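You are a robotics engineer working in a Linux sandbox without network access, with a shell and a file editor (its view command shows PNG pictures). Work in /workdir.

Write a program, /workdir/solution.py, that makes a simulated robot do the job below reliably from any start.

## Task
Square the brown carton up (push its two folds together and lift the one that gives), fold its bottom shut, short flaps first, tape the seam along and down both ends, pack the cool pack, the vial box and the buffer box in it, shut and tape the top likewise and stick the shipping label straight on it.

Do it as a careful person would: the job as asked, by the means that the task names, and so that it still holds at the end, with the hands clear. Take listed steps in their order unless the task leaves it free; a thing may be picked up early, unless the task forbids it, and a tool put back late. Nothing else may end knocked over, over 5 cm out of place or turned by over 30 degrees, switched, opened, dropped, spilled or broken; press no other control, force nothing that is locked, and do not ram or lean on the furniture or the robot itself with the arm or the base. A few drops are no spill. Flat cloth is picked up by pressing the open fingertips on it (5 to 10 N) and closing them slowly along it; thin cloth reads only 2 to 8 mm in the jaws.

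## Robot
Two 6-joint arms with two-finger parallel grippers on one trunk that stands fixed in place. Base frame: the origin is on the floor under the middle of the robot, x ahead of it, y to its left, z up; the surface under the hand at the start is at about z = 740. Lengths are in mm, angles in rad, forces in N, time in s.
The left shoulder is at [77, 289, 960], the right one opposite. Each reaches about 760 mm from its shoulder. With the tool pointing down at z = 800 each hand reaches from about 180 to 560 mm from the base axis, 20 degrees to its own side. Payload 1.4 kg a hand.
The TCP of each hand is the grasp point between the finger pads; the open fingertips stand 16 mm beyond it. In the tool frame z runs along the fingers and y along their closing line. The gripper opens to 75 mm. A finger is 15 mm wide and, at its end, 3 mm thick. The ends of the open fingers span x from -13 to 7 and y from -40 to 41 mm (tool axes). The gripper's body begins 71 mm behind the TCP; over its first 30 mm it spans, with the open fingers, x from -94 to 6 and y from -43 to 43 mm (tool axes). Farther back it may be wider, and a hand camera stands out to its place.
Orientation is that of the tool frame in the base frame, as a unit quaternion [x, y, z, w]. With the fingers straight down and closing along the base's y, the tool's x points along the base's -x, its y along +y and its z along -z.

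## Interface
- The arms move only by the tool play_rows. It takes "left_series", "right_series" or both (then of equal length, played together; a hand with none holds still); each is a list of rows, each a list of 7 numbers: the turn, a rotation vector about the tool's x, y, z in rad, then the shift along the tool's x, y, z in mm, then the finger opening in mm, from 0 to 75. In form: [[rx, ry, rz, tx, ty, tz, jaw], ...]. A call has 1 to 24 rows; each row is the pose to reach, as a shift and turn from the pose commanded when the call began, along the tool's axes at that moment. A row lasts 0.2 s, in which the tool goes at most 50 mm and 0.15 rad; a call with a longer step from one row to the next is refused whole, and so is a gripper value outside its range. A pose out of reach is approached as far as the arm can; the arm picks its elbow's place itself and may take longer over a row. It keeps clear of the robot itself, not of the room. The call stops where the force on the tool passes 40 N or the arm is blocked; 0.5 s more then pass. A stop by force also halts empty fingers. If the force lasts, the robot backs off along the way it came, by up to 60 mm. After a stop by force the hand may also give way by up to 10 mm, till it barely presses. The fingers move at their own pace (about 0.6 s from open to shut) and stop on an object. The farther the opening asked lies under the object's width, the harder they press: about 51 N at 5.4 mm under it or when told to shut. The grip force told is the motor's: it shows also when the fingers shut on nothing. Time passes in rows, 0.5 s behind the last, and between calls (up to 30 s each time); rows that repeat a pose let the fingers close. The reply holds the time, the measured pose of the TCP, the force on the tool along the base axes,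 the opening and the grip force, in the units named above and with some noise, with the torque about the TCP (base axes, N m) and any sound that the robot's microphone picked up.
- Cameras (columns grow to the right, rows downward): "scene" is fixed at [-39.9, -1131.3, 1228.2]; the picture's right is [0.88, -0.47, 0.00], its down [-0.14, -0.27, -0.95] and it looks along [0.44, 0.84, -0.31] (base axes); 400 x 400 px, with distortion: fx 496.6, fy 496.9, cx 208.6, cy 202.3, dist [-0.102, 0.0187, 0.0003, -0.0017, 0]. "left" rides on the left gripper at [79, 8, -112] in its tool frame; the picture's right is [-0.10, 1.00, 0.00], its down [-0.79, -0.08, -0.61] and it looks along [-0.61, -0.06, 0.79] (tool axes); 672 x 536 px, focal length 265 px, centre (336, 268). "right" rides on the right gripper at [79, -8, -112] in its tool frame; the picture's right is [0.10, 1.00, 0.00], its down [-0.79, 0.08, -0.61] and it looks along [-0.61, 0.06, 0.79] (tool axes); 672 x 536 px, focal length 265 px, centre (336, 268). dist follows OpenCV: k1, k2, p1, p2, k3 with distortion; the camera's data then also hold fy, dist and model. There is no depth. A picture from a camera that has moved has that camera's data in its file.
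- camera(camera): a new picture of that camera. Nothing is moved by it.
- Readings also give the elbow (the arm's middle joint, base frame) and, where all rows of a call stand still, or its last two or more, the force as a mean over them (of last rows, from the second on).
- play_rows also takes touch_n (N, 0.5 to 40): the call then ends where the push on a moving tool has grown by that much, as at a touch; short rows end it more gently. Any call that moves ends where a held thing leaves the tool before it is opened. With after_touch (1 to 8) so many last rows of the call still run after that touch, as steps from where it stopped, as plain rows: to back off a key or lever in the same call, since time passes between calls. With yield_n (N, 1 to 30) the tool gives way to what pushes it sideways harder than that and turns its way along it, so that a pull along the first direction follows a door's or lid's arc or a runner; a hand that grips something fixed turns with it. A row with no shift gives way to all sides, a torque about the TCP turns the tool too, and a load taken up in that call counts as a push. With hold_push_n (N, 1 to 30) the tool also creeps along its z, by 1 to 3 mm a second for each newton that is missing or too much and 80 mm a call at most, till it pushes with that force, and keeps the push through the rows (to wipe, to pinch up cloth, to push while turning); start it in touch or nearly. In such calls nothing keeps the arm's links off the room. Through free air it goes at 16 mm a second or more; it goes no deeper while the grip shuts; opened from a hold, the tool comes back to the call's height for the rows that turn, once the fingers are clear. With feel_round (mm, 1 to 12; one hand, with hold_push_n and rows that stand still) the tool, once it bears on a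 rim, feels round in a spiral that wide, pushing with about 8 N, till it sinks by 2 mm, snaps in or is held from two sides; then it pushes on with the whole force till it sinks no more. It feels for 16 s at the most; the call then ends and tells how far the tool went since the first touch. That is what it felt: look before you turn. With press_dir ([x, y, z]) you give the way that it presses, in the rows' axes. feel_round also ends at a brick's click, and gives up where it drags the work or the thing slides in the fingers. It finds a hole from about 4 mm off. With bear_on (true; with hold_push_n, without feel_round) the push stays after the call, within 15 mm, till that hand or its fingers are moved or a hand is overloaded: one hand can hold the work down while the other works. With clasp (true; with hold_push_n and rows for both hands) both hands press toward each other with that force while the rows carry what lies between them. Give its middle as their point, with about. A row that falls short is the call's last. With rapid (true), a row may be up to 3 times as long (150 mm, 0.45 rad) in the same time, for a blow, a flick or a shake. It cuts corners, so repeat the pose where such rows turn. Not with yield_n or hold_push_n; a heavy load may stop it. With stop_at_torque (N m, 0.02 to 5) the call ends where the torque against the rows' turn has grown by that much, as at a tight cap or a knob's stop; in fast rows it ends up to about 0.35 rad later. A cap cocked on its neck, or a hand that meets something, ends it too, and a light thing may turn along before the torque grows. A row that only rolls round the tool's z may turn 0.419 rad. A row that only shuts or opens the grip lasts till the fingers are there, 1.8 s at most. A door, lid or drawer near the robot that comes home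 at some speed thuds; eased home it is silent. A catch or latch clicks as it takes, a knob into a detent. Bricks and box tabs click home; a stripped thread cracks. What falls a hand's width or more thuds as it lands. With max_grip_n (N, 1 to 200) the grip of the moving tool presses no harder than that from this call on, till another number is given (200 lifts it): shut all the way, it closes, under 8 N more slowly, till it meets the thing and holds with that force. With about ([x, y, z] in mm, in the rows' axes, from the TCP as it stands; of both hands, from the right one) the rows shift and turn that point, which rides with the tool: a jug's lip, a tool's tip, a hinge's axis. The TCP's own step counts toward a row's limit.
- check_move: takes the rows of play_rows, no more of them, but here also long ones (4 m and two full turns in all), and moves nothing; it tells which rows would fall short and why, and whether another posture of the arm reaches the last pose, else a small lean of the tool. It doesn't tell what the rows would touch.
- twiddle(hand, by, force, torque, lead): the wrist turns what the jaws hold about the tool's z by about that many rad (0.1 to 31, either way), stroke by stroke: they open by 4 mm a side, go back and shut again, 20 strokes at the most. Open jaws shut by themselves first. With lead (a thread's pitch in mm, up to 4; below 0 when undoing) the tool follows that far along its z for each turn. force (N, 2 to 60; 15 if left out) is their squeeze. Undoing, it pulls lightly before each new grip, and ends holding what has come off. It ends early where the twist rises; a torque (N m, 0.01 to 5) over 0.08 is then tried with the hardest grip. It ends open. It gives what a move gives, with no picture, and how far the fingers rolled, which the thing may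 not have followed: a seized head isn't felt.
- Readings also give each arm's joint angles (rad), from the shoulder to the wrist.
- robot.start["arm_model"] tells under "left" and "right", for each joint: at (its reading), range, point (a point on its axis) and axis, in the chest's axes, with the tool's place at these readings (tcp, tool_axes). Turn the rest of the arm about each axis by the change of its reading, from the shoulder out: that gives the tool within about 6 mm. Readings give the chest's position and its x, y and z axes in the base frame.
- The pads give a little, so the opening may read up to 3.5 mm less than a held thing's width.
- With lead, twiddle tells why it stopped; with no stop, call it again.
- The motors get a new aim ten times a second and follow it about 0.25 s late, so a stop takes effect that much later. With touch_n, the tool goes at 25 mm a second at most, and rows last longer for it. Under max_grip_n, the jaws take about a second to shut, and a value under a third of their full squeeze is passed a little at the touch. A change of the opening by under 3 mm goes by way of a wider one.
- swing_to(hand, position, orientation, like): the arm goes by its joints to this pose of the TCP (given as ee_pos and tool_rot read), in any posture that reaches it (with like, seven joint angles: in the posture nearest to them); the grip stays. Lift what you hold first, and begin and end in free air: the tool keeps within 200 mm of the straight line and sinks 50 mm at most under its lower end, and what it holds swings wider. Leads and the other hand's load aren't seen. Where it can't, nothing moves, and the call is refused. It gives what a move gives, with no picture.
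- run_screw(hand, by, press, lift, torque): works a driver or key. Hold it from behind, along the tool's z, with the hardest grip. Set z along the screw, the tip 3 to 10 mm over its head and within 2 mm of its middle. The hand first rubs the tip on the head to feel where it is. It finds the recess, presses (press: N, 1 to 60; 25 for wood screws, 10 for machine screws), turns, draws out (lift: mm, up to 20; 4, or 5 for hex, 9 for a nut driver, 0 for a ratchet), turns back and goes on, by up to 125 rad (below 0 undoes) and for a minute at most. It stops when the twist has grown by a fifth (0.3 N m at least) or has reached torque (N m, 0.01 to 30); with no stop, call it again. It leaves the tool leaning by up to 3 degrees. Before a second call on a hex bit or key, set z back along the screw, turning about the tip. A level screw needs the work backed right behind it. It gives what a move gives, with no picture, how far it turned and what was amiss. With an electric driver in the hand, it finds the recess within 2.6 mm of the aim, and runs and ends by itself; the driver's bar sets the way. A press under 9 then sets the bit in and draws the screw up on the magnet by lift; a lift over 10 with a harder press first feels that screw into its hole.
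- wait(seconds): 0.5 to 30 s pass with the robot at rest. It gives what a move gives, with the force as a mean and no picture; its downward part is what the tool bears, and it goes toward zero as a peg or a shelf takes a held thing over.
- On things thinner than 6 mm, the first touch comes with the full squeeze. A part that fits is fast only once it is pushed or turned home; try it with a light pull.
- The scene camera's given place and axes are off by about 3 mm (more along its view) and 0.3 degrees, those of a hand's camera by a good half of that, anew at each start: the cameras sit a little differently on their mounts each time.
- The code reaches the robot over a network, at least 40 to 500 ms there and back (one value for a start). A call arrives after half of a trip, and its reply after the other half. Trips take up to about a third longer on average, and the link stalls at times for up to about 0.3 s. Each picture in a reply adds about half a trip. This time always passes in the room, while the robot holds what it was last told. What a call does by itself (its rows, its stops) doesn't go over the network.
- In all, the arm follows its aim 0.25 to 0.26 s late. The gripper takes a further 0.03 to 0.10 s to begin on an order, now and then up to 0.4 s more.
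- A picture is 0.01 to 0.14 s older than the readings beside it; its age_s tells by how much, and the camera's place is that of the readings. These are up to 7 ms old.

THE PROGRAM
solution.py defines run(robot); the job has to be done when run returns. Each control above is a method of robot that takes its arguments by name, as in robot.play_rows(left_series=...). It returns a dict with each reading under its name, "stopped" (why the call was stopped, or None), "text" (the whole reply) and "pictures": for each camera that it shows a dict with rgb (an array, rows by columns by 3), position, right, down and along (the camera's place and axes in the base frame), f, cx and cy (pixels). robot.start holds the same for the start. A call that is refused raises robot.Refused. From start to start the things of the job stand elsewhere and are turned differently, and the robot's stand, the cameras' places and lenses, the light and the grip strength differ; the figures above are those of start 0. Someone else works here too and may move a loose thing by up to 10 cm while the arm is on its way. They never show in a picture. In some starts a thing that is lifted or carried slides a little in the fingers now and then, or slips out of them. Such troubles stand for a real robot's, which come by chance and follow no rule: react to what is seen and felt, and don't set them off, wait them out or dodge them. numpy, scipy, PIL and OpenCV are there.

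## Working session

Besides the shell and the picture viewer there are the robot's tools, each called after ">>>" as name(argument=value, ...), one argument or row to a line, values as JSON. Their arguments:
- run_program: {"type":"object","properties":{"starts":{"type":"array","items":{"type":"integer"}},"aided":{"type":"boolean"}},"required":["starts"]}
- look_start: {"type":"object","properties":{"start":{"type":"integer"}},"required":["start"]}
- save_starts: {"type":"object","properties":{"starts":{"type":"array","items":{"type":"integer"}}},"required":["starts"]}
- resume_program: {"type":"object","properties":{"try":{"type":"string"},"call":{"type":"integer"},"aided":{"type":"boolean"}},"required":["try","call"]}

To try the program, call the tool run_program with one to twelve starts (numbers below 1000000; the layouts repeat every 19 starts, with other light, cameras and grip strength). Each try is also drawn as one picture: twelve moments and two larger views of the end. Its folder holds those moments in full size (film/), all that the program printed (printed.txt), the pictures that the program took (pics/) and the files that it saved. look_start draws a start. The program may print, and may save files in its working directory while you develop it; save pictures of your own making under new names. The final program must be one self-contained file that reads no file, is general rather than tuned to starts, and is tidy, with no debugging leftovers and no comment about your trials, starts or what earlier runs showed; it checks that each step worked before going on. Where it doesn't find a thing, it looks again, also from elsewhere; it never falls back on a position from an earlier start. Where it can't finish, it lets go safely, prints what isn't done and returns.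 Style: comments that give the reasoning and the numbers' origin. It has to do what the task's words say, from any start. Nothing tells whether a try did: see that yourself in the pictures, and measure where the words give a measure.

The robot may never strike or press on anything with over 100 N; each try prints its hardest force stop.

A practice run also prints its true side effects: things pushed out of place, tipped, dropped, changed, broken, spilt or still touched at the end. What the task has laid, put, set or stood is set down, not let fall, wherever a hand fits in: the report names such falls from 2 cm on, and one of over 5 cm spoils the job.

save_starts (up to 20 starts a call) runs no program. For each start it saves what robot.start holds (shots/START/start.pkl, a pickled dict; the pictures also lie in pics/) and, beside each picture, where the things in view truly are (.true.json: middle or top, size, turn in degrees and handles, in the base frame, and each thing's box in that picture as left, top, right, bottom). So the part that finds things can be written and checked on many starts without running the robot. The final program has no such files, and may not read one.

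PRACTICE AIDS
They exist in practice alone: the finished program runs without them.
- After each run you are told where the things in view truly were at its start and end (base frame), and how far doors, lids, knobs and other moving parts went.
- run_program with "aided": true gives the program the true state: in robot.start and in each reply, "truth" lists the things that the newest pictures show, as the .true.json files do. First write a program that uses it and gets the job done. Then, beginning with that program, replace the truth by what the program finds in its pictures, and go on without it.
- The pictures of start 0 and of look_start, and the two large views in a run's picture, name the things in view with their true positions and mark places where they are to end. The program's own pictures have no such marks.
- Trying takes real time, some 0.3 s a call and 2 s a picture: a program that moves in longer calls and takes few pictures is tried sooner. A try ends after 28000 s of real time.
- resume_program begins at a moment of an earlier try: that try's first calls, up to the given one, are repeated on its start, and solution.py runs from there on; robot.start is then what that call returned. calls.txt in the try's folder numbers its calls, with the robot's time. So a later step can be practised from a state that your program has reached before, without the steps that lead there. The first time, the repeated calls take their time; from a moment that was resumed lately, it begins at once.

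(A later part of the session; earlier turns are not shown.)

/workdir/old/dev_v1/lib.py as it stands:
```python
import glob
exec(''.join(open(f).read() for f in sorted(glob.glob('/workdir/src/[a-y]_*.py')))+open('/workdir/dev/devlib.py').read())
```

```bash
cd /workdir && cat src/b_room.py src/c_sight.py
```

```text
# ----------------------------------------------------------------- clearance

def finger_corners(jaw, side):
    """A finger is a pyramid: 16 x 3 mm at its end, 96 x 33 mm at its root, 82 mm farther back."""
    return np.array([(x, side * (jaw / 2 + y), z) for z, back, thick in ((16, -10, 3), (-66, -90, 33))
                     for x in (back, 6) for y in (0, thick)], float)


def corners(low, high):
    return np.array(list(itertools.product(*zip(low, high))), float)


def balls_along(a, b, radius):
    count = int(np.linalg.norm(b - a) / 30) + 2
    return np.append(a, radius) + np.arange(count)[:, None] * np.append(b - a, 0) / (count - 1)


@functools.lru_cache(maxsize=100)
def hand_balls(jaw):
    """Balls (x, y, z, radius) in the tool frame that cover fingers, rails, housing and camera."""
    ends = np.vstack([finger_corners(jaw, side).reshape(2, 4, 3).transpose(1, 0, 2) for side in (-1, 1)])
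    rails = [balls_along(vec(x, -40, -78), vec(x, 40, -78), 12) for x in (-80, -42, -4)]
    return np.vstack([balls_along(tip, root, 1) for tip, root in ends] + rails + [
        balls_along(vec(-44, 0, -110), vec(-44, 0, -175), 35), balls_along(vec(0, 0, -135), vec(55, 0, -135), 13),
        [(84, 0, -122, 31)]])


def placed(pose, balls):
    return np.hstack([pose @ balls[:, :3], balls[:, 3:]])


def link_balls(hand, q):
    """Balls that cover the upper arm, the forearm, the wrist and the motor that stands out of it."""
    (shoulder, elbow, pitch, wrist), _ = chain(hand, q)
    plane = rz(-SIDE[hand] * q[0])
    knee = pitch - 245 * (plane @ ry(q[1] + q[2]))[:, 2]
    motor = wrist - 60 * (plane @ ry(q[1:4].sum()))[:, 0]
    return np.vstack([balls_along(shoulder, elbow, 42), balls_along(elbow, knee, 45), balls_along(knee, pitch, 36),
                      balls_along(pitch, wrist, 40), [(*motor, 36)]])


def arm_balls(arm, q, jaw=None):
    """The arm at these readings, with what it holds."""
    hand = np.vstack([hand_balls(arm.jaw if jaw is None else jaw), arm.held])
    return np.vstack([placed(arm.errors.foot(), link_balls(arm.hand, q)), placed(arm.tool(q), hand)])


def ball_gap(a, b):
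    return (cdist(a[:, :3], b[:, :3]) - a[:, 3:] - b[:, 3]).min()


class Block:
    """An obstacle between two corners given in its own frame, widened in x and y by a rounded rim."""

    def __init__(self, frame, low, high, rim=0.0):
        self.frame, self.low, self.high, self.rim = frame, vec(*low), vec(*high), rim

    def gaps(self, balls):
        def joined(a, b):       # the signed distance from a corner, given those from its two faces
            return np.hypot(np.maximum(a, 0), np.maximum(b, 0)) + np.minimum(np.maximum(a, b), 0)
        points = (balls[:, :3] - self.frame.p) @ self.frame.R
        x, y, z = np.maximum(self.low - points, points - self.high).T
        return joined(joined(x, y) - self.rim, z) - balls[:, 3]

    def gap(self, balls):
        return self.gaps(balls).min()

    def balls(self):
        """Points along its lower and upper edges."""
        ring = np.array([self.low, (self.high[0], *self.low[1:]), (*self.high[:2], self.low[2]), (self.low[0], self.high[1], self.low[2])])
        points = []
        for k, (a, b) in enumerate(zip(ring, np.roll(ring, -1, axis=0))):
            out = rz(k * np.pi / 2) @ -Y * self.rim
            points += list(np.linspace(a, b, int(np.linalg.norm(b - a) / 22) + 2) + out)
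            points += [b + rz(turn) @ out for turn in rad((22, 45, 68)) if self.rim]
        points = np.vstack([points, np.array(points) + Z * (self.high[2] - self.low[2])])
        return np.c_[self.frame @ points, np.zeros(len(points))]


TABLE_TOP = Block(Pose(), (140, -2000, 0), (2000, 2000, TABLE))
# The robot's body and the arms' feet, as far out as check_move refuses to go.
TRUNK = [Block(Pose(), (-100, -440, 0), (165, 440, 872))] + [Block(Pose(), (60, y, 0), (60, y, 1000), 60) for y in (-300, 300)]
# Till the table has been surveyed: things up to 90 mm high anywhere, and a leaflet that leans
# back by 28 degrees from a line 520 mm ahead.
UNSEEN = {'things': Block(Pose(), (140, -2000, 0), (2000, 2000, TABLE + 90)),
          'leaflet': Block(Pose((520, 0, TABLE), ry(rad(28))), (0, -2000, -100), (500, 2000, 330))}


def gap_to(things, balls):
    return min((thing.gap(balls) for thing in things), default=1000.0)


def guarded_balls(hand, q):
    """The arm as the robot's guard sees it: by its readings, and with the fingers open."""
    return np.vstack([link_balls(hand, q), placed(forward(hand, q), hand_balls(OPEN))])


def trunk_gap(hand, q):
    return gap_to(TRUNK, guarded_balls(hand, q)[10:])


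def arms_gap(joints):
    """The gap (mm) between the arms at these readings ({arm: q}). The guard stops them at 22 mm or less."""
    return ball_gap(*[np.vstack([guarded_balls(arm.hand, q), placed(arm.tool(q), arm.held)]) for arm, q in joints.items()])


def clearance(body, arm, q, jaw=None, alone=False):
    """The least gap (mm) to the table, the things on it, the robot's body and, unless alone, its other arm."""
    other = body.arms[OTHER[arm.hand]]
    return min(gap_to([TABLE_TOP, *body.things.values()], arm_balls(arm, q, jaw)[4:]), trunk_gap(arm.hand, q),
               1000 if alone else arms_gap({arm: q, other: other.goal}) - 22)


def rest_pose(hand):
    return Pose((330, 420 * SIDE[hand], 1020), ry(-rad(28)) @ DOWN)


def route(body, arm, pose, jaw=None, margin=20.0):
    """Joint rows to a pose through free air: direct, or by way of raised poses. Near its ends
    the way may be as tight as the ends themselves."""
    start, end = arm.goal, arm.reach(pose)
    jaw = max(arm.jaw, jaw or 0)

    def raised(q, rise):
        return arm.joints(arm.eased(arm.tool(q) + rise * Z))

    def ways():
        yield []
        for rise in (50, 110, 190):
            yield from ([raised(end, rise)], [raised(start, rise)], [raised(start, rise), raised(end, rise)])
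        rest = arm.joints(rest_pose(arm.hand))
        yield from ([rest], [raised(start, 100), rest, raised(end, 100)])

    tight = [clearance(body, arm, q, jaw) - 3 for q in (start, end)]
    best = -np.inf, None
    for way in ways():
        if all(joint_room(q) > 0.02 for q in way):
            stops = [start] + way + [end]
            path = np.vstack([np.linspace(a, b, int(np.abs(b - a).max() / 0.1) + 2)[1:] for a, b in zip(stops, stops[1:])])
            spare = min(clearance(body, arm, q, jaw)
                        - min(margin, tight[0] + 40 * np.abs(q - start).max(), tight[1] + 40 * np.abs(q - end).max())
                        for q in path)
            best = max(best, (spare, path), key=lambda option: option[0])
            if spare >= 0:
                break
    if best[0] < -0.75 * margin:
        raise Failed(f'the {arm.hand} arm finds no free way to {np.round(pose.p)}')
    return list(best[1])


def travel(body, poses, jaw=None):
    """Takes hands through free air to poses ({arm: pose}): together where their ways keep apart,
    else in turn. An idle arm that is in the way goes to its rest."""
    def play(paths, jaw):
        for arm in paths:
            arm.trim = np.zeros(6)
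        body.play(paths, None if jaw is None else {arm: jaw for arm in paths}, {arm: np.zeros(6) for arm in paths})

    def free_route(arm):
        other = body.arms[OTHER[arm.hand]]
        try:
            rows = route(body, arm, poses[arm], jaw)
        except Failed:
            return None
        return rows if arms_gap({arm: rows[-1], other: other.goal}) > 30 else None

    paths = {arm: free_route(arm) for arm in poses}
    if len(poses) == 2 and all(paths.values()) and all(
            arms_gap({arm: rows[round(t * (len(rows) - 1))] for arm, rows in paths.items()}) > 40 for t in np.linspace(0.05, 1, 15)):
        return play(paths, jaw)
    first, *second = sorted(poses, key=lambda arm: not paths[arm])
    other = body.arms[OTHER[first.hand]]
    if not paths[first] and not other.busy:
        play({other: route(body, other, rest_pose(other.hand))}, None)
    play({first: paths[first] or route(body, first, poses[first], jaw)}, jaw)
    if second:
        play({other: route(body, other, poses[other], jaw)}, jaw)


def rest(body, *arms):
    travel(body, {arm: rest_pose(arm.hand) for arm in arms})


# ------------------------------------------------------------------ pictures

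WIDE, HIGH = 672, 536
CENTRE = vec(WIDE - 1, HIGH - 1) / 2


def least(*images):
    return functools.reduce(np.minimum, images)


# Colours as r = log(red / green), b = log(blue / green) and v = log(green), less those of the
# bare table in the same camera, which takes out the light's cast. Cardboard is at r, b =
# (0.18, -0.22), tape (0.38, -0.65), the gun's red (1.0, 0), the cool pack (-0.55, 0.52), the
# buffer box (0.08, -0.6), the vial box's stripe (0.3, 0.65), white and grey (-0.03, 0.08).
COLOURS = {
    'card': (lambda r, b, v: least((r - b - 0.1) / 0.2, (b + 4 * r + 0.05) / 0.3, (0.1 - b) / 0.2), (1, 0, -1)),
    'tape': (lambda r, b, v: least((r - b - 0.42) / 0.2, (-b - 0.2) / 0.15, (r - 0.15) / 0.1), (1, 0, -1.5)),
    'red': (lambda r, b, v: least((r + 0.7 * b - 0.15) / 0.3, (r - b - 0.1) / 0.3), (0.5, -1, 0.5)),
    'blue': (lambda r, b, v: least((b - r - 0.3) / 0.4, (-r - 0.05) / 0.2), (-1, 0, 1)),
    'yellow': (lambda r, b, v: least((-b - 0.2) / 0.2, (-b - 3 * r - 0.02) / 0.15), (-1, 2, -1)),
    'yellow or dark': (lambda r, b, v: np.maximum(least((-b - 0.2) / 0.2, (-b - 3 * r - 0.02) / 0.15),
                                                  least((-v - 0.9) / 0.3, (0.15 - r) / 0.1, (r + 0.25) / 0.1)), (0, 0, -1)),
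    'purple': (lambda r, b, v: least((b - 0.22) / 0.2, (r - 0.02) / 0.1), (0.5, -1, 0.5)),
    'white': (lambda r, b, v: least((b - r - 0.02) / 0.07, (r + 0.25) / 0.1), (-1, 0, 1)),
    'paper': (lambda r, b, v: least((b - r - 0.02) / 0.07, (v + 0.8) / 0.4), (-0.6, 0, 1)),
    'dark': (lambda r, b, v: least((-v - 0.8) / 0.4, (0.35 - r + b) / 0.2), (0, -1, 0)),
    'table': (lambda r, b, v: least((0.09 - np.abs(r - b - 0.02)) / 0.04, (v + 1.3) / 0.3), (1, 0, -1)),
    'smooth': (lambda r, b, v: (0.035 - cv2.dilate(np.abs(cv2.GaussianBlur(v, (0, 0), 1) - cv2.GaussianBlur(v, (0, 0), 3)),
                                                   np.ones((9, 9)))) / 0.015, (0, 0, 0)),
}


class View:
    """A hand camera's picture. Its pose is worked out from the arm's readings anew each time,
    so that it gains from a later calibration."""

    def __init__(self, body, arm, picture):
        self.arm, self.rgb, self.f = arm, np.asarray(picture['rgb']), float(picture['f'])
        u, _, v = np.linalg.svd(np.column_stack([picture['right'], picture['down'], picture['along']]))
        self.q = inverse(arm.hand, Pose(picture['position'], u @ v) @ MOUNT[arm.hand].inv())
        self.lean, self.weight = arm.lean.copy(), arm.weight(self.q)
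        self.tones = {}
        self.update()
        self.hidden = self.robot_mask(body)

    def update(self):
        self.tool = self.arm.errors.tool(self.q, self.lean, self.weight)
        self.pose = self.tool @ self.arm.errors.mount()

    def project(self, points, pose=None):
        pose = pose or self.pose
        local = (points - pose.p) @ pose.R
        return local[..., :2] / np.maximum(local[..., 2:], 5) * self.f + CENTRE

    def depth(self, points):
        return (points - self.pose.p) @ self.pose.R[:, 2]

    def rays(self, pixels):
        return unit(np.c_[(pixels - CENTRE) / self.f, np.ones(len(pixels))])

    def robot_mask(self, body):
        mask = np.zeros((HIGH, WIDE), np.uint8)
        jaw = self.arm.width
        parts = [finger_corners(jaw, -1), finger_corners(jaw, 1), corners((-94, -45, -101), (3, 45, -72))]
        parts += [corners((-92, -jaw / 2 - 26, -78), (0, jaw / 2 + 26, -68)), corners((-80, -34, -160), (-6, 34, -100))]
        for part in parts:
            cv2.fillConvexPoly(mask, cv2.convexHull(self.project(self.tool @ part).astype(np.int32)), 1)
        other = body.arms[OTHER[self.arm.hand]]
        balls = np.vstack([arm_balls(other, other.q), link_balls(self.arm.hand, self.q)[:-5]])
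        balls = balls[self.depth(balls[:, :3]) > balls[:, 3] + 20]
        for ball, (u, v) in zip(balls, self.project(balls[:, :3])):
            size = self.f * max(ball[3], 14) * np.linalg.norm(ball[:3] - self.pose.p) / self.depth(ball[:3]) ** 2
            cv2.circle(mask, (int(u), int(v)), int(size), 1, -1)
        return cv2.dilate(mask, np.ones((9, 9))) > 0

    def tone(self, name):
        """Two images of a colour: how sure each pixel is to have it (0 to 255), and a contrast that
        is linear in the light, so that its steepest fall lies truly on the outline."""
        if name not in self.tones:
            if len(self.tones) > 2:
                self.tones.clear()      # to spare memory
            red, green, blue = (cv2.GaussianBlur(np.float32(plane), (0, 0), 0.7) / float(white) + float(6 / white)
                                for plane, white in zip(cv2.split(self.rgb), self.arm.white))
            sure, mix = COLOURS[name]
            self.tones[name] = (np.uint8(255 * np.clip(sure(np.log(red / green), np.log(blue / green), np.log(green)), 0, 1)),
                                np.int16(2000 * (mix[0] * red + mix[1] * green + mix[2] * blue)))
        return self.tones[name]

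    def sample(self, image, grid):
        """The image's values at the points of a plane's grid, and whether each of them is in sight."""
        local = self.pose.R.T @ np.column_stack([grid[0, 1] - grid[0, 0], grid[1, 0] - grid[0, 0], grid[0, 0] - self.pose.p])
        lens, size = np.array([[self.f, 0, CENTRE[0]], [0, self.f, CENTRE[1]], [0, 0, 1]]), grid.shape[1::-1]
        values, free = (cv2.warpPerspective(source, lens @ local, size, flags=cv2.WARP_INVERSE_MAP | cv2.INTER_LINEAR)
                        for source in (image, np.uint8(~self.hidden)))
        return values, (free > 0) & (np.add.outer(np.arange(size[1]) * local[2, 1] + local[2, 2], np.arange(size[0]) * local[2, 0]) > 20)


def snap_view(body, arm):
    return View(body, arm, body.robot.camera(camera=arm.hand)['pictures'][arm.hand])


def aimed(arm, eye, target, roll=0.0, pixel=(336, 140)):
    """The tool pose with the camera at `eye` and the target at a pixel that the fingers leave free."""
    mount = arm.errors.mount()
    ray = mount.R @ unit((pixel[0] - 336, pixel[1] - 268, 265))
    sight = unit(np.subtract(target, eye))
    R = rot(sight * roll) @ axes(sight, -Z - 0.2 * X) @ axes(ray, X).T
    return Pose(eye - R @ mount.p, R)


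def survey_poses(body, arm):
    """Views of the middle and of this arm's side of the table, with the joints spread as far
    as can be, since the calibration learns each joint's error from its changes."""
    chance = np.random.default_rng(0)
    chosen = []
    spots = [(420, -20)] * 6 + [(500, 60)] * 3 + [(440, 220)] * 2 + [(470, 360)] * 3 + [(380, 500)] * 2
    for x, y in spots:
        target, options = vec(x, y * SIDE[arm.hand], TABLE), []
        while len(options) < 14:
            eye = target + chance.uniform((-250, -280, 200), (60, 280, 360))
            pose = aimed(arm, eye, target, chance.uniform(-2, 2), chance.uniform((290, 110), (380, 170)))
            q = arm.joints(pose)
            # With the upper arm leaning far back, the elbow would meet the robot's own body.
            if joint_room(q) > 0.2 and q[1] > -0.6 and clearance(body, arm, q, OPEN) > 30:
                options.append((min([np.linalg.norm(q - other) for other, _ in chosen], default=0), q, pose))
        chosen.append(max(options, key=lambda option: option[0])[1:])
    tour, here = [], arm.goal
    while chosen:
        here, pose = chosen.pop(int(np.argmin([np.abs(q - here).max() for q, _ in chosen])))
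        tour.append(pose)
    return tour


def plane(frame, low, high, step=2.0):
    """A grid of points in a frame's xy plane."""
    x, y = np.meshgrid(np.arange(low[0], high[0], step), np.arange(low[1], high[1], step), indexing='ij')
    return frame @ np.dstack([x, y, np.zeros_like(x)])


def whole_table(height=0.0):
    return plane(Pose((0, 0, TABLE + height)), (130, -760), (800, 720))


def vote(views, colour, grid):
    """At each point of a grid, the share of the views that show the colour there (0 where none
    sees it). Near views count more."""
    total, count = np.zeros((2,) + grid.shape[:2], np.float32)
    for view in views:
        sure, seen = view.sample(view.tone(colour)[0], grid)
        down, along = (np.float32(((line - view.pose.p) ** 2).sum(axis=1)) for line in (grid[:, 0], grid[0]))
        weight = seen / np.add.outer(down - down[0], along)
        total, count = total + sure * weight, count + weight
    return total / 255 / np.maximum(count, 1e-12)


def balance(arm, views):
    """Takes the table's colour in this camera from the brightest of what lies before the robot."""
    grid = plane(Pose((0, 0, TABLE)), (280, -500), (520, 280), 6)
    samples = [view.sample(view.rgb, grid) for view in views if view.arm is arm]
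    light = np.vstack([colours[seen] for colours, seen in samples]) + 6.0
    low, high = np.percentile(light[:, 2], (65, 92))
    light = light[(light[:, 2] >= low) & (light[:, 2] <= high)]
    arm.white = np.median(light / light[:, 1:2], axis=0) * np.median(light[:, 1])
```

```bash
cd /workdir && cat src/d_shapes.py src/g_looking.py src/h_handling.py
```

```text
# -------------------------------------------------------------------- shapes

class Shape:
    """Convex solids of one colour whose place follows from the parameters x: x, y, yaw, the
    height over the nominal one, and any more that a kind of shape adds."""
    colour = 'card'
    enough = 0.6    # the share of its outline that has to be found
    blocks = None, []       # the bounds, and the parameters for which they were worked out

    def __init__(self, frame, *more):
        self.x = np.r_[frame.p[:2], frame.yaw, 0.0, more]
        self.spread = np.r_[30, 30, 0.3, 0.3, [0.3] * len(more)]
        self.support = 0.0      # the share of its outline that the last fit found in the pictures

    @property
    def frame(self):
        return Pose((*self.x[:2], TABLE + self.x[3]), rz(self.x[2]))

    def parts(self):
        raise NotImplementedError

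    def solids(self):
        frame = self.frame
        return [frame @ part for part in self.parts()]

    def slopes(self):
        """The derivatives of the solids' corners by each parameter."""
        here, other, slopes = np.vstack(self.solids()), copy.copy(self), []
        for step in np.eye(len(self.x)) / 1000:
            other.x = self.x + step
            slopes.append(1000 * (np.vstack(other.solids()) - here))
        return np.array(slopes)

    def bounds(self):
        """The room that it takes up, as the arguments of Blocks in its own frame."""
        points = np.vstack(self.parts())
        return [(points.min(axis=0), points.max(axis=0))]

    def gaps(self, balls):
        if not np.array_equal(self.x, self.blocks[0]):
            self.blocks = self.x.copy(), [Block(self.frame, *bound) for bound in self.bounds()]
        return np.min([block.gaps(balls) for block in self.blocks[1]], axis=0)

    def gap(self, balls):
        return self.gaps(balls).min()

    def balls(self):
        return np.vstack([Block(Pose(), *bound).balls() for bound in self.bounds()])

    def moved(self, frame):
        other = copy.copy(self)
        other.x = np.r_[frame.p[:2], frame.yaw, frame.p[2] - TABLE, self.x[4:]]
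        return other


# The carton: 220 x 150 x 101 mm inside, of 3.5 mm board. Its long flaps hinge 50.7 mm from the
# middle plane and its short ones 47 mm, so that they lie under the long ones; all are 76 mm long.
LONG, SHORT, BOARD, FLAP = 110.0, 75.0, 3.5, 75.8
LONG_HINGE, SHORT_HINGE = 50.7, 47.0
LEFT_FOLD, RIGHT_FOLD = 111.5, -261.5


class Flat(Shape):
    """The flat carton. Its frame lies under the long wall that rests on the table, with y
    toward the fold at that wall's end."""

    @property
    def middle(self):
        return self.frame @ Pose((0, -SHORT, 0))

    def parts(self):
        def panel(half, a, b):      # a, b: y and middle height of its two ends
            return np.array([(x, y, z + up) for x in (-half, half) for y, z in (a, b) for up in (-1.75, 1.75)])
        wall, long_end, short_end = LONG_HINGE, LONG_HINGE + FLAP, SHORT_HINGE + FLAP
        return [panel(wall, (LEFT_FOLD, 3.5), (-40, 10.6)), panel(wall, (-40, 10.6), (RIGHT_FOLD, 9)),
                panel(long_end, (107, 1.75), (-107, 1.75)), panel(long_end, (-43, 10.6), (-257, 10.6)),
                panel(short_end, (107, 5.3), (-37, 10.4)), panel(short_end, (-113, 1.9), (-257, 7))]


class Box(Shape):
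    """The squared carton, with y along it. More parameters: its skew, and the angles of the
    upper left, right, near and far flaps (0 upright, pi / 2 shut). It stands on its open lower
    flaps ('stilts'), on a shut end ('upright'), or lies on a long wall with the upper end
    toward the robot ('lying') or, with the far end shut, likewise ('lying shut')."""

    def __init__(self, frame, stance, flaps=(0, 0, 0, 0)):
        super().__init__(frame, 0.0, *flaps)
        self.stance = stance
        self.spread[4:] = 0.1, 0.15, 0.15, 0.15, 0.15

    def with_flaps(self, flaps):
        box = self.moved(self.frame)
        box.x[5:] = flaps
        return box

    def skewed(self, skew):
        """The lying carton, leaning by this angle on the same lower wall."""
        box = self.moved(self.frame @ Pose((0, SHORT * (np.sin(skew) - np.sin(self.x[4])), 0)))
        box.x[4] = skew
        return box

    @property
    def middle(self):
        height = {'stilts': LONG_HINGE + FLAP, 'upright': LONG_HINGE + 1.5}.get(self.stance, SHORT * np.cos(self.x[4]) + BOARD)
        return self.frame + height * Z

    @property
    def lid(self):
        """The middle of the upper end, on the face of its shut flaps."""
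        return self.middle + (LONG_HINGE + 3) * Z

    def parts(self):
        u, v = SHORT + BOARD, LONG + BOARD
        parts = [corners((-u, -v, -LONG_HINGE), (u, v, LONG_HINGE - 1))]
        ends = [(1, self.x[5:])] + [(-1, np.zeros(4))] * (self.stance in ('stilts', 'lying'))
        for up, angles in ends:
            for (out, reach, half, hinge), angle in zip(
                    ((Y, LONG, SHORT - 3, SHORT_HINGE), (-Y, LONG, SHORT - 3, SHORT_HINGE),
                     (-X, SHORT, LONG - 3, LONG_HINGE), (X, SHORT, LONG - 3, LONG_HINGE)), angles):
                along, face = up * np.cos(angle) * Z - np.sin(angle) * out, np.cos(angle) * out + up * np.sin(angle) * Z
                basis = np.array([along, face, cross(out, Z)])
                parts.append(reach * out + up * hinge * Z + corners((0, 0, -half), (FLAP, BOARD, half)) @ basis)
        shear = np.array([[np.cos(self.x[4]), 0, 0], [np.sin(self.x[4]), 1, 0], [0, 0, 1]])
        turn = ry(-np.pi / 2) if self.stance.startswith('lying') else np.eye(3)
        return [part @ (turn @ shear).T + (self.middle.p - self.frame.p) for part in parts]


# Length, width and height as they lie at first; the colour of the outline and the one to search for.
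ITEMS = {'cool pack': ((113, 55, 24), 'blue', 'blue'), 'vial box': ((105, 52, 40), 'white', 'purple'),
         'buffer box': ((85, 46, 36), 'yellow or dark', 'yellow')}


class Item(Shape):
    enough, weight, balance = 0.4, 1.0, np.zeros(3)

    def __init__(self, frame, name, size=None):
        super().__init__(frame)
        self.name, self.size, self.colour = name, vec(*(size or ITEMS[name][0])), ITEMS[name][1]
        self.width = self.size[1]

    def parts(self):
        return [corners(self.size * (-0.5, -0.5, 0), self.size * (0.5, 0.5, 1))]

    def bounds(self):
        # The cool pack's cap stands out of one of its ends by 9 mm.
        size = self.size + 18 * (self.size == 113)
        return [(size * (-0.5, -0.5, 0), size * (0.5, 0.5, 1))]


def drum(centre, radius, low, high):
    turn = np.arange(20) * np.pi / 10
    return np.array([(centre[0] + radius * np.cos(a), centre[1] + radius * np.sin(a), z) for a in turn for z in (low, high)])


class Gun(Shape):
    """The red hub and handle of the tape gun as it lies on its side, with x from handle to roller."""
    colour = 'red'
    name, width = 'tape gun', 22.0
    HUB, ROLLER = vec(37, 8, 54), vec(143, -52, 29)
    weight, balance = 6.0, vec(15, -5, 25)      # N, from the arm's sag under it; and where that acts

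    def parts(self):
        return [drum(self.HUB, 37, 53, 54), corners((-152, -27, 13), (-24, -9, 45))]

    def bounds(self):
        return [((37, 8, 0), (37, 8, 58), 55), ((-152, -28, 0), (-24, -7, 45)), ((-45, -25, 0), (0, 25, 5)),
                ((80, -45, 0), (115, 0, 54)), ((115, -64, 0), (155, -28, 54))]


class Label(Shape):
    """The label on its feeder; x runs along it from the end that stands free."""
    colour = 'paper'
    HEIGHT = 75.0

    def parts(self):
        return [corners((-57, -38, self.HEIGHT - 0.1), (57, 38, self.HEIGHT))]

    def bounds(self):
        return [((-34, -60, 0), (86, 60, self.HEIGHT)), ((-57, -38, self.HEIGHT - 3), (0, 38, self.HEIGHT))]


def outline(view, solids):
    """Points on the solids' common outline, each as a blend of two corners, with its outward normal."""
    cover, found, first = np.zeros((HIGH, WIDE), np.uint8), [], 0
    for solid in solids:
        pixels, near = np.clip(view.project(solid), -9000, 9000), view.depth(solid) < 20
        hull = cv2.convexHull(pixels.astype(np.float32), returnPoints=False).ravel()
        cv2.fillConvexPoly(cover, np.round(pixels[hull] * 8).astype(np.int32), 1, shift=3)
        for a, b in zip(hull, np.roll(hull, -1)):
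            count = min(int(np.linalg.norm(pixels[b] - pixels[a]) / 5 + 0.5), 60)
            if count and not (near[a] or near[b]):
                normal = unit(pixels[b] - pixels[a])[::-1] * (1, -1)
                found += [(first + a, first + b, (k + 0.5) / count, *normal) for k in range(count)]
        first += len(solid)
    found = np.reshape(found, (-1, 5))
    blend = np.zeros((len(found), first))
    blend[np.arange(len(found)), found[:, 0].astype(int)] = 1 - found[:, 2]
    blend[np.arange(len(found)), found[:, 1].astype(int)] = found[:, 2]
    pixels, normals = view.project(blend @ np.vstack(solids)), found[:, 3:]
    keep = ((pixels > 4) & (pixels < (WIDE - 5, HIGH - 5))).all(axis=1)
    for out, blocked in ((2.5, cover > 0), (0, view.hidden)):
        column, row = np.round(pixels[keep] + out * normals[keep]).astype(int).T
        keep[keep] = ~blocked[row, column]
    return blend[keep], pixels[keep], normals[keep]


def outline_misses(view, shape, slopes, reach):
    """How far (pixels) the shape's outline lies beyond the colour's edge, where one is within
    reach; the derivatives of that by the parameters and by the view's turn and shift; and the
    number of outline points in sight."""
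    solids = shape.solids()
    blend, pixels, normals = outline(view, solids)
    if not len(pixels):
        return np.zeros(0), np.zeros((0, len(shape.x))), np.zeros((0, 6)), 0
    steps = np.arange(-int(2 * reach) - 5, int(2 * reach) + 6) / 2
    lines = (pixels[:, None] + normals[:, None] * steps[:, None]).astype(np.float32)
    sure, contrast, hidden = (cv2.remap(image, lines, None, cv2.INTER_LINEAR, borderMode=cv2.BORDER_REPLICATE).astype(float)
                              for image in (*view.tone(shape.colour), view.hidden.view(np.uint8)))
    fall = np.maximum(contrast[:, 3:-7] - contrast[:, 7:-3], 0)
    real = (sure[:, :-10] - sure[:, 10:] > 115) & (hidden[:, :-10] + hidden[:, 10:] == 0)
    fall = fall * real
    best = (fall * np.exp(-(steps[5:-5] / reach) ** 2)).argmax(axis=1)
    around = fall * (np.abs(np.arange(fall.shape[1]) - best[:, None]) <= 3)
    around = np.maximum(around - 0.5 * around.max(axis=1, keepdims=True), 0)
    found = around.sum(axis=1) > 0
    miss = -(around[found] @ steps[5:-5]) / around[found].sum(axis=1)

    points, normals = blend[found] @ np.vstack(solids), normals[found]
    local = (points - view.pose.p) @ view.pose.R
    by_point = np.c_[normals, -(normals * local[:, :2]).sum(axis=1) / local[:, 2]] @ view.pose.R.T * view.f / local[:, 2:]
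    by_shape = (by_point * (blend[found] @ slopes)).sum(axis=2).T
    by_view = np.c_[np.cross(by_point, points - view.pose.p) / 1000, -by_point]
    return miss, by_shape, by_view, len(pixels)


def fit(shape, views, reaches=(24, 16, 10, 6, 4, 3, 3)):
    """Moves the shape onto its outline in the views, and notes how much of that it finds. Each
    view may be off by a little of its own: 2 mrad and 0.7 mm."""
    first, count = shape.x.copy(), len(shape.x)
    for reach in reaches:
        normal, gradient = np.diag(shape.spread ** -2.0), (shape.x - first) / shape.spread ** 2
        good, total, by_corner = 0, 0, shape.slopes()
        for view in views:
            miss, by_shape, by_view, seen = outline_misses(view, shape, by_corner, reach)
            weight = 0.5 / (1 + (2.5 * miss / reach) ** 2) / max(1, reach / 4)
            slopes = np.c_[by_shape, by_view]
            both, pull = slopes.T @ (slopes * weight[:, None]), slopes.T @ (weight * miss)
            share = np.linalg.solve(both[count:, count:] + np.diag([1 / 4] * 3 + [2] * 3), both[count:, :count]).T
            normal += both[:count, :count] - share @ both[count:, :count]
            gradient += pull[:count] - share @ pull[count:]
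            good, total = good + (np.abs(miss) < 2.5).sum(), total + seen
        shape.x -= np.linalg.solve(normal, gradient)
    shape.support = good / max(total, 25)
    return shape


# ------------------------------------------------------------- looking again

def vantage(body, arm, target, eye):
    """A free pose, well within reach, from which the camera sees the target from about there."""
    options = []
    for back in (0, 40, 90, 150):
        place = eye + back * unit(arm_base(arm.hand) + (220, 0, 130) - eye)
        for roll in rad(np.arange(-105, 106, 15)):
            pose = aimed(arm, place, target, roll)
            q = arm.joints(pose)
            if joint_room(q) > 0.15 and q[1] > -0.6:
                options.append((min(joint_room(q), 0.5) - 0.1 * abs(roll) - back / 200, pose, q))
    for _, pose, q in sorted(options, key=lambda option: -option[0]):
        if clearance(body, arm, q, OPEN, alone=not body.arms[OTHER[arm.hand]].busy) > 20:
            return pose
    return None


def look(body, sights):
    """Pictures by the hands' cameras ({arm: (target, eye)}), as far as the arms get there."""
    poses = {arm: vantage(body, arm, vec(*target), vec(*eye)) for arm, (target, eye) in sights.items()}
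    poses = {arm: pose for arm, pose in poses.items() if pose}
    together = len(poses) == 2 and arms_gap({arm: arm.reach(pose) for arm, pose in poses.items()}) > 45
    views = []
    for group in [poses] if together else [{arm: pose} for arm, pose in poses.items()]:
        travel(body, group, OPEN)
        views += [snap_view(body, arm) for arm in group]
    return views


def look_round(body, point, distance, arms):
    """Pictures of a point from two sides, by these arms or the nearer of them."""
    views = []
    arms = [arm for arm in arms if point[1] * arm.side > -130] or arms[:1]
    for turn in (0.5, -0.4)[:3 - len(arms)]:
        ways = {arm: rz(-turn * arm.side) @ unit((arm_base(arm.hand) - point) * (1, 1, 0)) for arm in arms}
        views += look(body, {arm: (point, point + distance * unit(0.55 * way + Z)) for arm, way in ways.items()})
    return views


def find(name, views, faces=1):
    finders = {'carton': find_flat, Gun.name: find_gun, 'label': find_label}
    return finders[name](views) if name in finders else find_item(name, views, faces)


def search(body, name, near, arms, faces=1):
    """Looks for a thing round a point, and then over the whole table."""
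    places = [near] + [vec(430, y, TABLE) for y in sorted((-450, -150, 150, 380), key=lambda y: abs(y - near[1]))]
    for place in places:
        views = look_round(body, place, 330, arms)
        thing = find(name, views, faces) if views else None
        if thing:
            return thing
    raise Failed(f'the {name} is not to be seen')


def refind(body, name, views, arms):
    """Measures a thing anew in these views. If it has been moved, these arms search for it."""
    old = body.things[name]
    thing = fit(old.moved(old.frame), views)
    if thing.support < thing.enough:
        thing = search(body, name, old.frame.p, arms, 3 if name in ITEMS else 1)
    body.things[name] = thing
    return thing


def confirm(body, name, *arms):
    """A last look from where the hands wait: someone may have moved the thing since it was measured."""
    thing = body.things[name]
    seen = fit(thing.moved(thing.frame), [snap_view(body, arm) for arm in arms], (24, 16, 10, 6, 4, 3))
    if seen.support < 0.3 or seen.frame.gap(thing.frame)[0] > 14:
        raise Moved(f'the {name} is not where it was')


SHUT = (np.pi / 2,) * 4


def view_box(body, arms, second=False):
    """Pictures of the carton from above its ends, or else from farther forward."""
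    middle = body.things['carton'].middle.p
    shift = vec(-170, 170, 230) if second else vec(-70, 290, 190)
    return look(body, {arm: (middle + 15 * Z, middle + shift * (1, arm.side, 1)) for arm in arms})


def measure(body, *guesses):
    """Looks at the squared carton with both hands and takes the guess that fits best, or
    searches for it in these stances. Returns it and the pictures."""
    body.things['carton'], views = guesses[0], []
    for second in (False, True):
        views += view_box(body, body.both, second)
        box = max((fit(guess.moved(guess.frame), views) for guess in guesses), key=lambda box: box.support)
        if box.support > 0.75:
            break
    if box.support < box.enough:
        found = [find_box(views, guess.stance, guess.x[5:]) for guess in guesses]
        box = max([box] + [other for other in found if other], key=lambda box: box.support)
    if box.support < 0.5:
        raise Failed('the carton does not stand as it should')
    if abs(wrap(box.x[2])) > np.pi / 2 and not box.stance.startswith('lying'):
        box.x = box.x[[0, 1, 2, 3, 4, 6, 5, 8, 7]] + np.pi * np.eye(9)[2]     # the same, told from its other end
    box.x[2] = wrap(box.x[2])
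    body.things['carton'] = box
    return box, views


# ------------------------------------------------------ picking and putting

def free_arms(body, arm):
    """This arm, and the other one unless that holds or presses on something."""
    other = body.arms[OTHER[arm.hand]]
    return [arm] + [other] * (not other.busy)


def pick(body, name, arm, grip, jaw=OPEN, force=200):
    """Lifts a thing by a grip (the tool's pose in its frame), after a last look from above it.
    Returns False, with the hand clear, if the thing is no longer where the grip was planned."""
    planned = body.things[name]
    travel(body, {arm: arm.eased(planned.frame @ grip + 100 * Z)}, jaw)
    thing = refind(body, name, [snap_view(body, arm)], free_arms(body, arm))
    if max(thing.frame.gap(planned.frame) / vec(15, 0.2)) > 1 or thing.width != planned.width:
        return False
    pose = thing.frame @ grip
    body.move({arm: [arm.eased(pose + 50 * Z, 0.03)]}, jaws={arm: jaw})
    body.settle(arm)
    body.move({arm: [pose]}, 12)
    body.settle(arm, tries=2)
    body.fingers(arm, 0, 5, max_grip_n=force)
    if abs(arm.width - thing.width) > 6:
        body.fingers(arm, jaw, max_grip_n=200)
        body.move({arm: [arm.eased(pose + 100 * Z)]})
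        return False
    # The fingers have centred the thing between them.
    grasp = arm.pose.inv() @ thing.frame
    arm.hold(body.things.pop(name), grasp + Y * (grip.inv().p[1] - grasp.p[1]))
    body.move({arm: [pose + 3 * Z, arm.eased(pose + 24 * Z, 0.03)]}, 7)
    body.move({arm: [arm.eased(pose + 70 * Z)]}, 20)
    check_hold(arm)
    return True


def check_hold(arm):
    if arm.width < arm.thing.width - 8:
        raise Failed(f'the {arm.thing.name} has slipped out')


def put(body, arm, frame, jaw=OPEN):
    """Sets the held thing down at a frame on the table and draws the hand up."""
    pose = arm.carrying(frame)
    travel(body, {arm: arm.eased(pose + 70 * Z)})
    body.move({arm: [arm.eased(pose + 25 * Z, 0.03)]}, 20)
    body.settle(arm, within=2, tries=2)
    body.move({arm: [pose - Z]}, 6)
    check_hold(arm)
    body.things[arm.thing.name] = arm.thing.moved(frame)
    arm.hold()
    body.fingers(arm, 0, 2)     # the table takes the weight over before the fingers open
    body.fingers(arm, jaw, 4, max_grip_n=200)
    body.move({arm: [arm.eased(pose + 50 * Z, 0.03), arm.eased(pose + 100 * Z)]})


def slide_rows(poses, way, press, pull):
    """Rows that bring fingertips down on something, draw it along and come up again."""
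    first, last, down = poses[0], poses[-1], -press * Z
    return ([(first + up * Z, share * down) for up, share in ((6, 0), (1, 0.2), (0, 0.6), (0, 1), (0, 1))]
            + [(pose, down + pull * way) for pose in poses[1:] + [last] * 2]
            + [(last + up * Z, share * down) for up, share in ((0, 1), (0, 0.4), (12, 0), (30, 0))])


def slide(body, name, ways, press, pull, jaw):
    """Draws a thing along under the fingertips ({arm: poses}). They hold on card about twice as
    well as that does on the table."""
    travel(body, {arm: arm.eased(poses[0] + 60 * Z) for arm, poses in ways.items()}, jaw)
    confirm(body, name, *ways)
    body.move({arm: [poses[0] + 14 * Z] for arm, poses in ways.items()}, 15)
    body.settle(*ways)
    body.press({arm: (TIP, slide_rows(poses, unit(poses[-1].p - poses[0].p), press, pull)) for arm, poses in ways.items()})
    body.move({arm: [arm.eased(poses[-1] + 70 * Z)] for arm, poses in ways.items()})


def back_off(body, arm):
    """Lets up any pressure and draws a hand back along its fingers and up, as far as it gets."""
    for way in (-25 * arm.meant.R[:, 2] + 10 * Z, 50 * Z, 50 * Z):
        try:
            body.move({arm: [arm.eased(arm.meant + way)]}, 15)
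        except Failed:
            pass


def let_go(body):
    """After a failure: gets both hands clear and empty. A thing still held goes back where it
    was taken from, and one that has slipped out is looked for."""
    for arm in body.both:
        if clearance(body, arm, arm.goal) < 25 or arm.push.any():
            back_off(body, arm)
    for arm in body.both:
        thing = arm.thing
        if thing and arm.width > thing.width - 8:
            put(body, arm, thing.frame)
        elif thing:
            under = arm.pose @ arm.grasp
            arm.hold()
            body.things[thing.name] = thing.moved(Pose((*under.p[:2], TABLE), rz(under.yaw)))
            body.fingers(arm, OPEN, max_grip_n=200)
    rest(body, *body.both)
```

```bash
cd /workdir && cat dev/harness.py dev/mk.sh dev/lg.sh dev/calls.py dev/lib.py
```

```text
# ================================================================ DEV HARNESS
import pickle, os, sys, time, glob, types, traceback
cv2.setNumThreads(1)
np.set_printoptions(precision=1,suppress=True,linewidth=200)
_m=sys.modules['sol']=types.ModuleType('sol')
for _k,_v in list(globals().items()):
    if isinstance(_v,type) and _v.__module__==Pose.__module__ and _k!='Pose' and _v.__module__!='builtins' or _k in('Shape','Flat','Box','Item','Gun','Label','Block','Ground','Plan','Arm','ArmErrors','View'): _v.__module__='sol'; setattr(_m,_k,_v)
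Pose.__module__='sol'; _m.Pose=Pose
D=types.SimpleNamespace(n=0,t=0,truth={},fresh={},views=[],states={},step=0,body=None,plan=None,log=None,depth=0,calls=[],stop=None)
def note(*a):
    if D.log: print(f'#{D.n} t{D.t:.0f}','  '*D.depth,*a,file=D.log,flush=True)
class Spy:
    def __init__(s,robot): s.r=robot; s.start=robot.start; s.Refused=robot.Refused; s.see(robot.start)
    def see(s,r):
        D.t=r.get('t',D.t)
        for t in r.get('truth') or []: D.truth[t['name']]=t; D.fresh[t['name']]=D.n
        if 'left_joint angles' in r: D.key=(round(r['t'],1),*r['left_joint angles'])
        else: D.key=None
    def __getattr__(s,name):
        def f(**k):
            r=getattr(s.r,name)(**k); D.n+=1; s.see(r)
            if name!='camera':
                D.calls.append((D.n,{a:b for a,b in r.items() if a not in('pictures','truth','text')},{a.hand:(a.goal.copy(),a.push.copy()) for a in D.body.both}))
                if r.get('heard'): note('heard',r['heard'])
                if r.get('stopped'): note('STOPPED',r['stopped'])
            return r
        return f
def keep():
    b=D.body
    if D.key and D.plan and not any(a.push.any() for a in b.both):
        D.states[D.key]=pickle.dumps(dict(n=D.n,step=D.step,arms=b.arms,things=b.things,plan={k:v for k,v in vars(D.plan).items() if k not in('ground','zone')},truth=D.truth))
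def dump():
    pickle.dump(D.states,open('states.pkl','wb')); pickle.dump(D.views,open('views.pkl','wb')); pickle.dump(D.calls,open('calls.pkl','wb'))
    if D.plan: pickle.dump((D.plan.ground.room.astype(np.float16),D.plan.zone),open('plan.pkl','wb'))
def tpose(t,z=None): return Pose((*t['centre'][:2],t['centre'][2] if z is None else z),rz(rad(t.get('yaw',0))))
def flat_truth(T):
    if 'brown carton' in T: t=T['brown carton']; return Pose((*t['centre'][:2],TABLE),rz(rad(t['yaw']+90)))
    for k,off in (('left',35),('back',-150),('right',-185)):
        w=T.get(f'brown carton {k} wall')
        if w: Q=rz(np.arctan2(-w['axis'][1],-w['axis'][0])); return Pose(vec(*w['centre'][:2],TABLE)-Q@(0,off,0),Q)
def off(s,T=None):
    T=T or D.truth
    if s is None: return 'none'
    o='%s %.1f° s%.2f'%(s.frame.p[:2],deg(s.frame.yaw),s.support)
    try:
        if isinstance(s,Box):
            o=s.stance+' '+o+' sk %.1f fl %s'%(deg(s.x[4]),deg(s.x[5:]).round())
            l,r=(vec(*T[f'brown carton {k} wall']['centre']) for k in('left','right')); d=l-r
            o+=' | err %s %.1f° walls %s'%(s.middle.p-(l+r)/2,deg(wrap(s.frame.yaw-np.arctan2(d[1],d[0])+np.pi/2,np.pi)),T['brown carton left wall']['now'])
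            for e in('bottom','top'): o+=' '+e[0]+' '+','.join('%d'%T[f'brown carton {k} {e} flap']['now'] for k in('left','right','front','back'))
            return o
        if isinstance(s,Flat): F,per=flat_truth(T),2*np.pi
        elif isinstance(s,Gun): F,per=tpose(T['red tape gun']),2*np.pi
        elif isinstance(s,Label): F,per=tpose(T['shipping label'])@Pose(R=rz(np.pi/2)),np.pi
        else: F,per=tpose(T[s.name]),np.pi
        return o+' | err %s %.1f°'%(s.frame.p[:2]-F.p[:2],deg(wrap(s.frame.yaw-F.yaw,per)))
    except (KeyError,AttributeError): return o
def brief(x):
    if isinstance(x,Arm): return x.hand
    if isinstance(x,Pose): return '%s@%.0f'%(x.p.round(),deg(x.yaw))
    if isinstance(x,Shape): return off(x)
    if isinstance(x,(str,bool,int,float,np.bool_)): return str(x)
    if isinstance(x,np.ndarray) and x.size<8: return str(x)
    if isinstance(x,tuple) and x and isinstance(x[0],Shape): return off(x[0])
    return ''
def traced(name,args=True,save=False):
    f=globals()[name]
    def g(*a,**k):
        if save: keep()
        if args: note('>',name,*[brief(x) for x in a if not isinstance(x,Shape)])
        if D.stop==name: raise SystemExit
        D.depth+=1; n=D.n
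        try: r=f(*a,**k)
        finally: D.depth-=1
        if brief(r): note('=',name,*([] if args else [x for x in a if isinstance(x,str)]+[f'(from {n})']),brief(r))
        return r
    globals()[name]=g
for _k in 'pick put haul drag push_folds_together raise_walls bend_again clasp steer fold_short_flaps fold_long_flaps hold_down tape_half lay_in peel stick smooth search let_go review'.split(): traced(_k,save=True)
for _k in 'refind measure taped_halves seen_inside stuck_label'.split(): traced(_k,False,True)
_gauge=gauge_gun
def gauge_gun(b):
    g=b.right.grasp; _gauge(b); t=D.truth.get('red tape gun')
    note('gauge',(g.inv()@b.right.grasp).p,t and ((b.right.pose@b.right.grasp).inv()@t['centre']-(0,0,29),t['tilt']),b.right.width)
def confirm(body,name,*arms):
    t=body.things[name]; vs=[snap_view(body,a) for a in arms]; o=[]
    for v in [vs]+[[v] for v in vs]*(len(vs)>1):
        s=fit(t.moved(t.frame),v,(24,16,10,6,4,3)); o.append('s%.2f %s %.1f°'%(s.support,(s.frame.p-t.frame.p)[:2],deg(s.x[2]-t.x[2])))
    note('confirm',name,*o,'||',off(t).split('|')[-1][:26])
    m=__import__('re').search(r'err \[(.*?)\]',off(t))
    if m and np.hypot(*map(float,m.group(1).split()[:2]))>20: raise Moved('truth says moved')
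_snap=snap_view
def snap_view(body,arm):
    v=_snap(body,arm); D.views.append(dict(n=D.n,hand=arm.hand,f=v.f,q=v.q,lean=v.lean,weight=v.weight,hidden=cv2.imencode('.png',np.uint8(v.hidden))[1],x=arm.errors.x,white=arm.white,truth={k:t for k,t in D.truth.items() if D.fresh.get(k)==D.n},things=pickle.dumps(body.things))); return v
_attempt=attempt
def attempt(body,step,*a):
    def traced_step(*a):
        try: return step(*a)
        except (Failed,body.robot.Refused) as e: note('FAILED',e,' < '.join(f'{f.name}:{f.lineno}' for f in traceback.extract_tb(e.__traceback__)[::-1] if f.name not in('g','traced_step'))); raise
    D.step=step.__name__; note('STEP',D.step); keep()
    if D.stop==D.step: raise SystemExit
    r=_attempt(body,traced_step,*a)
    if D.step=='survey' and r[0]:
        D.plan=r[1]; note('places',D.plan.places['stilts'].p,brief(D.plan.places['flat']))
        for k,s in body.things.items():
            if isinstance(s,Shape): note(k,off(s))
    dump(); return r
_run=run; _Body=Body; _survey=survey
def resume(robot,body):
    for f in sorted(glob.glob('/workdir/runs/*/states.pkl'),key=os.path.getmtime,reverse=True):
        try: S=pickle.load(open(f,'rb'))
        except Exception: continue
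        if D.key in S: break
    else: raise RuntimeError('no state')
    S=pickle.loads(S[D.key]); D.n=S['n']; D.truth=S['truth']|D.truth
    for h,a in body.arms.items(): vars(a).update(vars(S['arms'][h]))
    body.things=S['things']; plan=Plan.__new__(Plan); vars(plan).update(S['plan']); plan.ground=Ground.__new__(Ground); plan.ground.grid=whole_table()
    room,plan.zone=pickle.load(open(f.replace('states','plan'),'rb')); plan.ground.room=room.astype(np.float32); D.plan=plan
    return S['step']
def run(robot):
    global Body,survey
    D.log=open('log.txt','w'); spy=Spy(robot); t0=time.time(); body=D.body=_Body(spy); Body=lambda r:body
    try:
        if D.t>0:
            step=resume(robot,body); names=[s.__name__ for _,s in STEPS]
            if 'custom' in globals(): return custom(body,D.plan)
            del STEPS[:names.index(step) if step in names else len(names)]
            def survey(*a): return D.plan
        _run(spy)
    except SystemExit: print('dev stop')
    except Exception: traceback.print_exc(); note(traceback.format_exc())
    finally: keep(); dump(); import resource; note('end real %.0f cpu %.0f rss %.0f'%(time.time()-t0,time.process_time(),resource.getrusage(0).ru_maxrss/1e3))
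#!/bin/bash
cd /workdir; cat src/*.py dev/harness.py $1 > solution.py; python3 -m py_compile solution.py
#!/bin/bash
# lg.sh RUN START [from-call] [to-call]
awk -v a=${3:-72} -v b=${4:-9999} '{n=substr($1,2)+0; if(n>=a && n<=b) print}' /workdir/runs/$1_start$2/log.txt | grep -v "pick True\|> pick\|> put\|= refind\|> let_go" | sed 's/the move was stopped: //; s/; the commanded pose is now the measured one//; s/  */ /g' | cut -c1-${W:-210}
import sys; sys.path.insert(0,'/workdir/dev')
from lib import *
np.set_printoptions(precision=0,suppress=True,linewidth=220)
d,a,b=sys.argv[1],int(sys.argv[2]),int(sys.argv[3]); hands=sys.argv[4:] or list(SIDE)
for n,r,g in pickle.load(open(f'/workdir/runs/{d}/calls.pkl','rb')):
    if a<=n<=b and 'left_width' in r:
        o=f'#{n} t{r["t"]:.1f}'
        for h in hands:
            q=np.delete(np.array(r[h+'_joint angles']),2); p=forward(h,q)
            o+=f' | {h[0]} {p.p} w{r[h+"_width"]:.1f} g{r[h+"_grip_force"]:.0f} F{np.array(r[h+"_ft_force"])} q{np.round(1000*q).astype(int)}'
        print(o,r.get('heard') or '',(r.get('stopped') or '')[:60])
import glob
exec(''.join(open(f).read() for f in sorted(glob.glob('/workdir/src/*.py')))+open('/workdir/dev/harness.py').read())
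```

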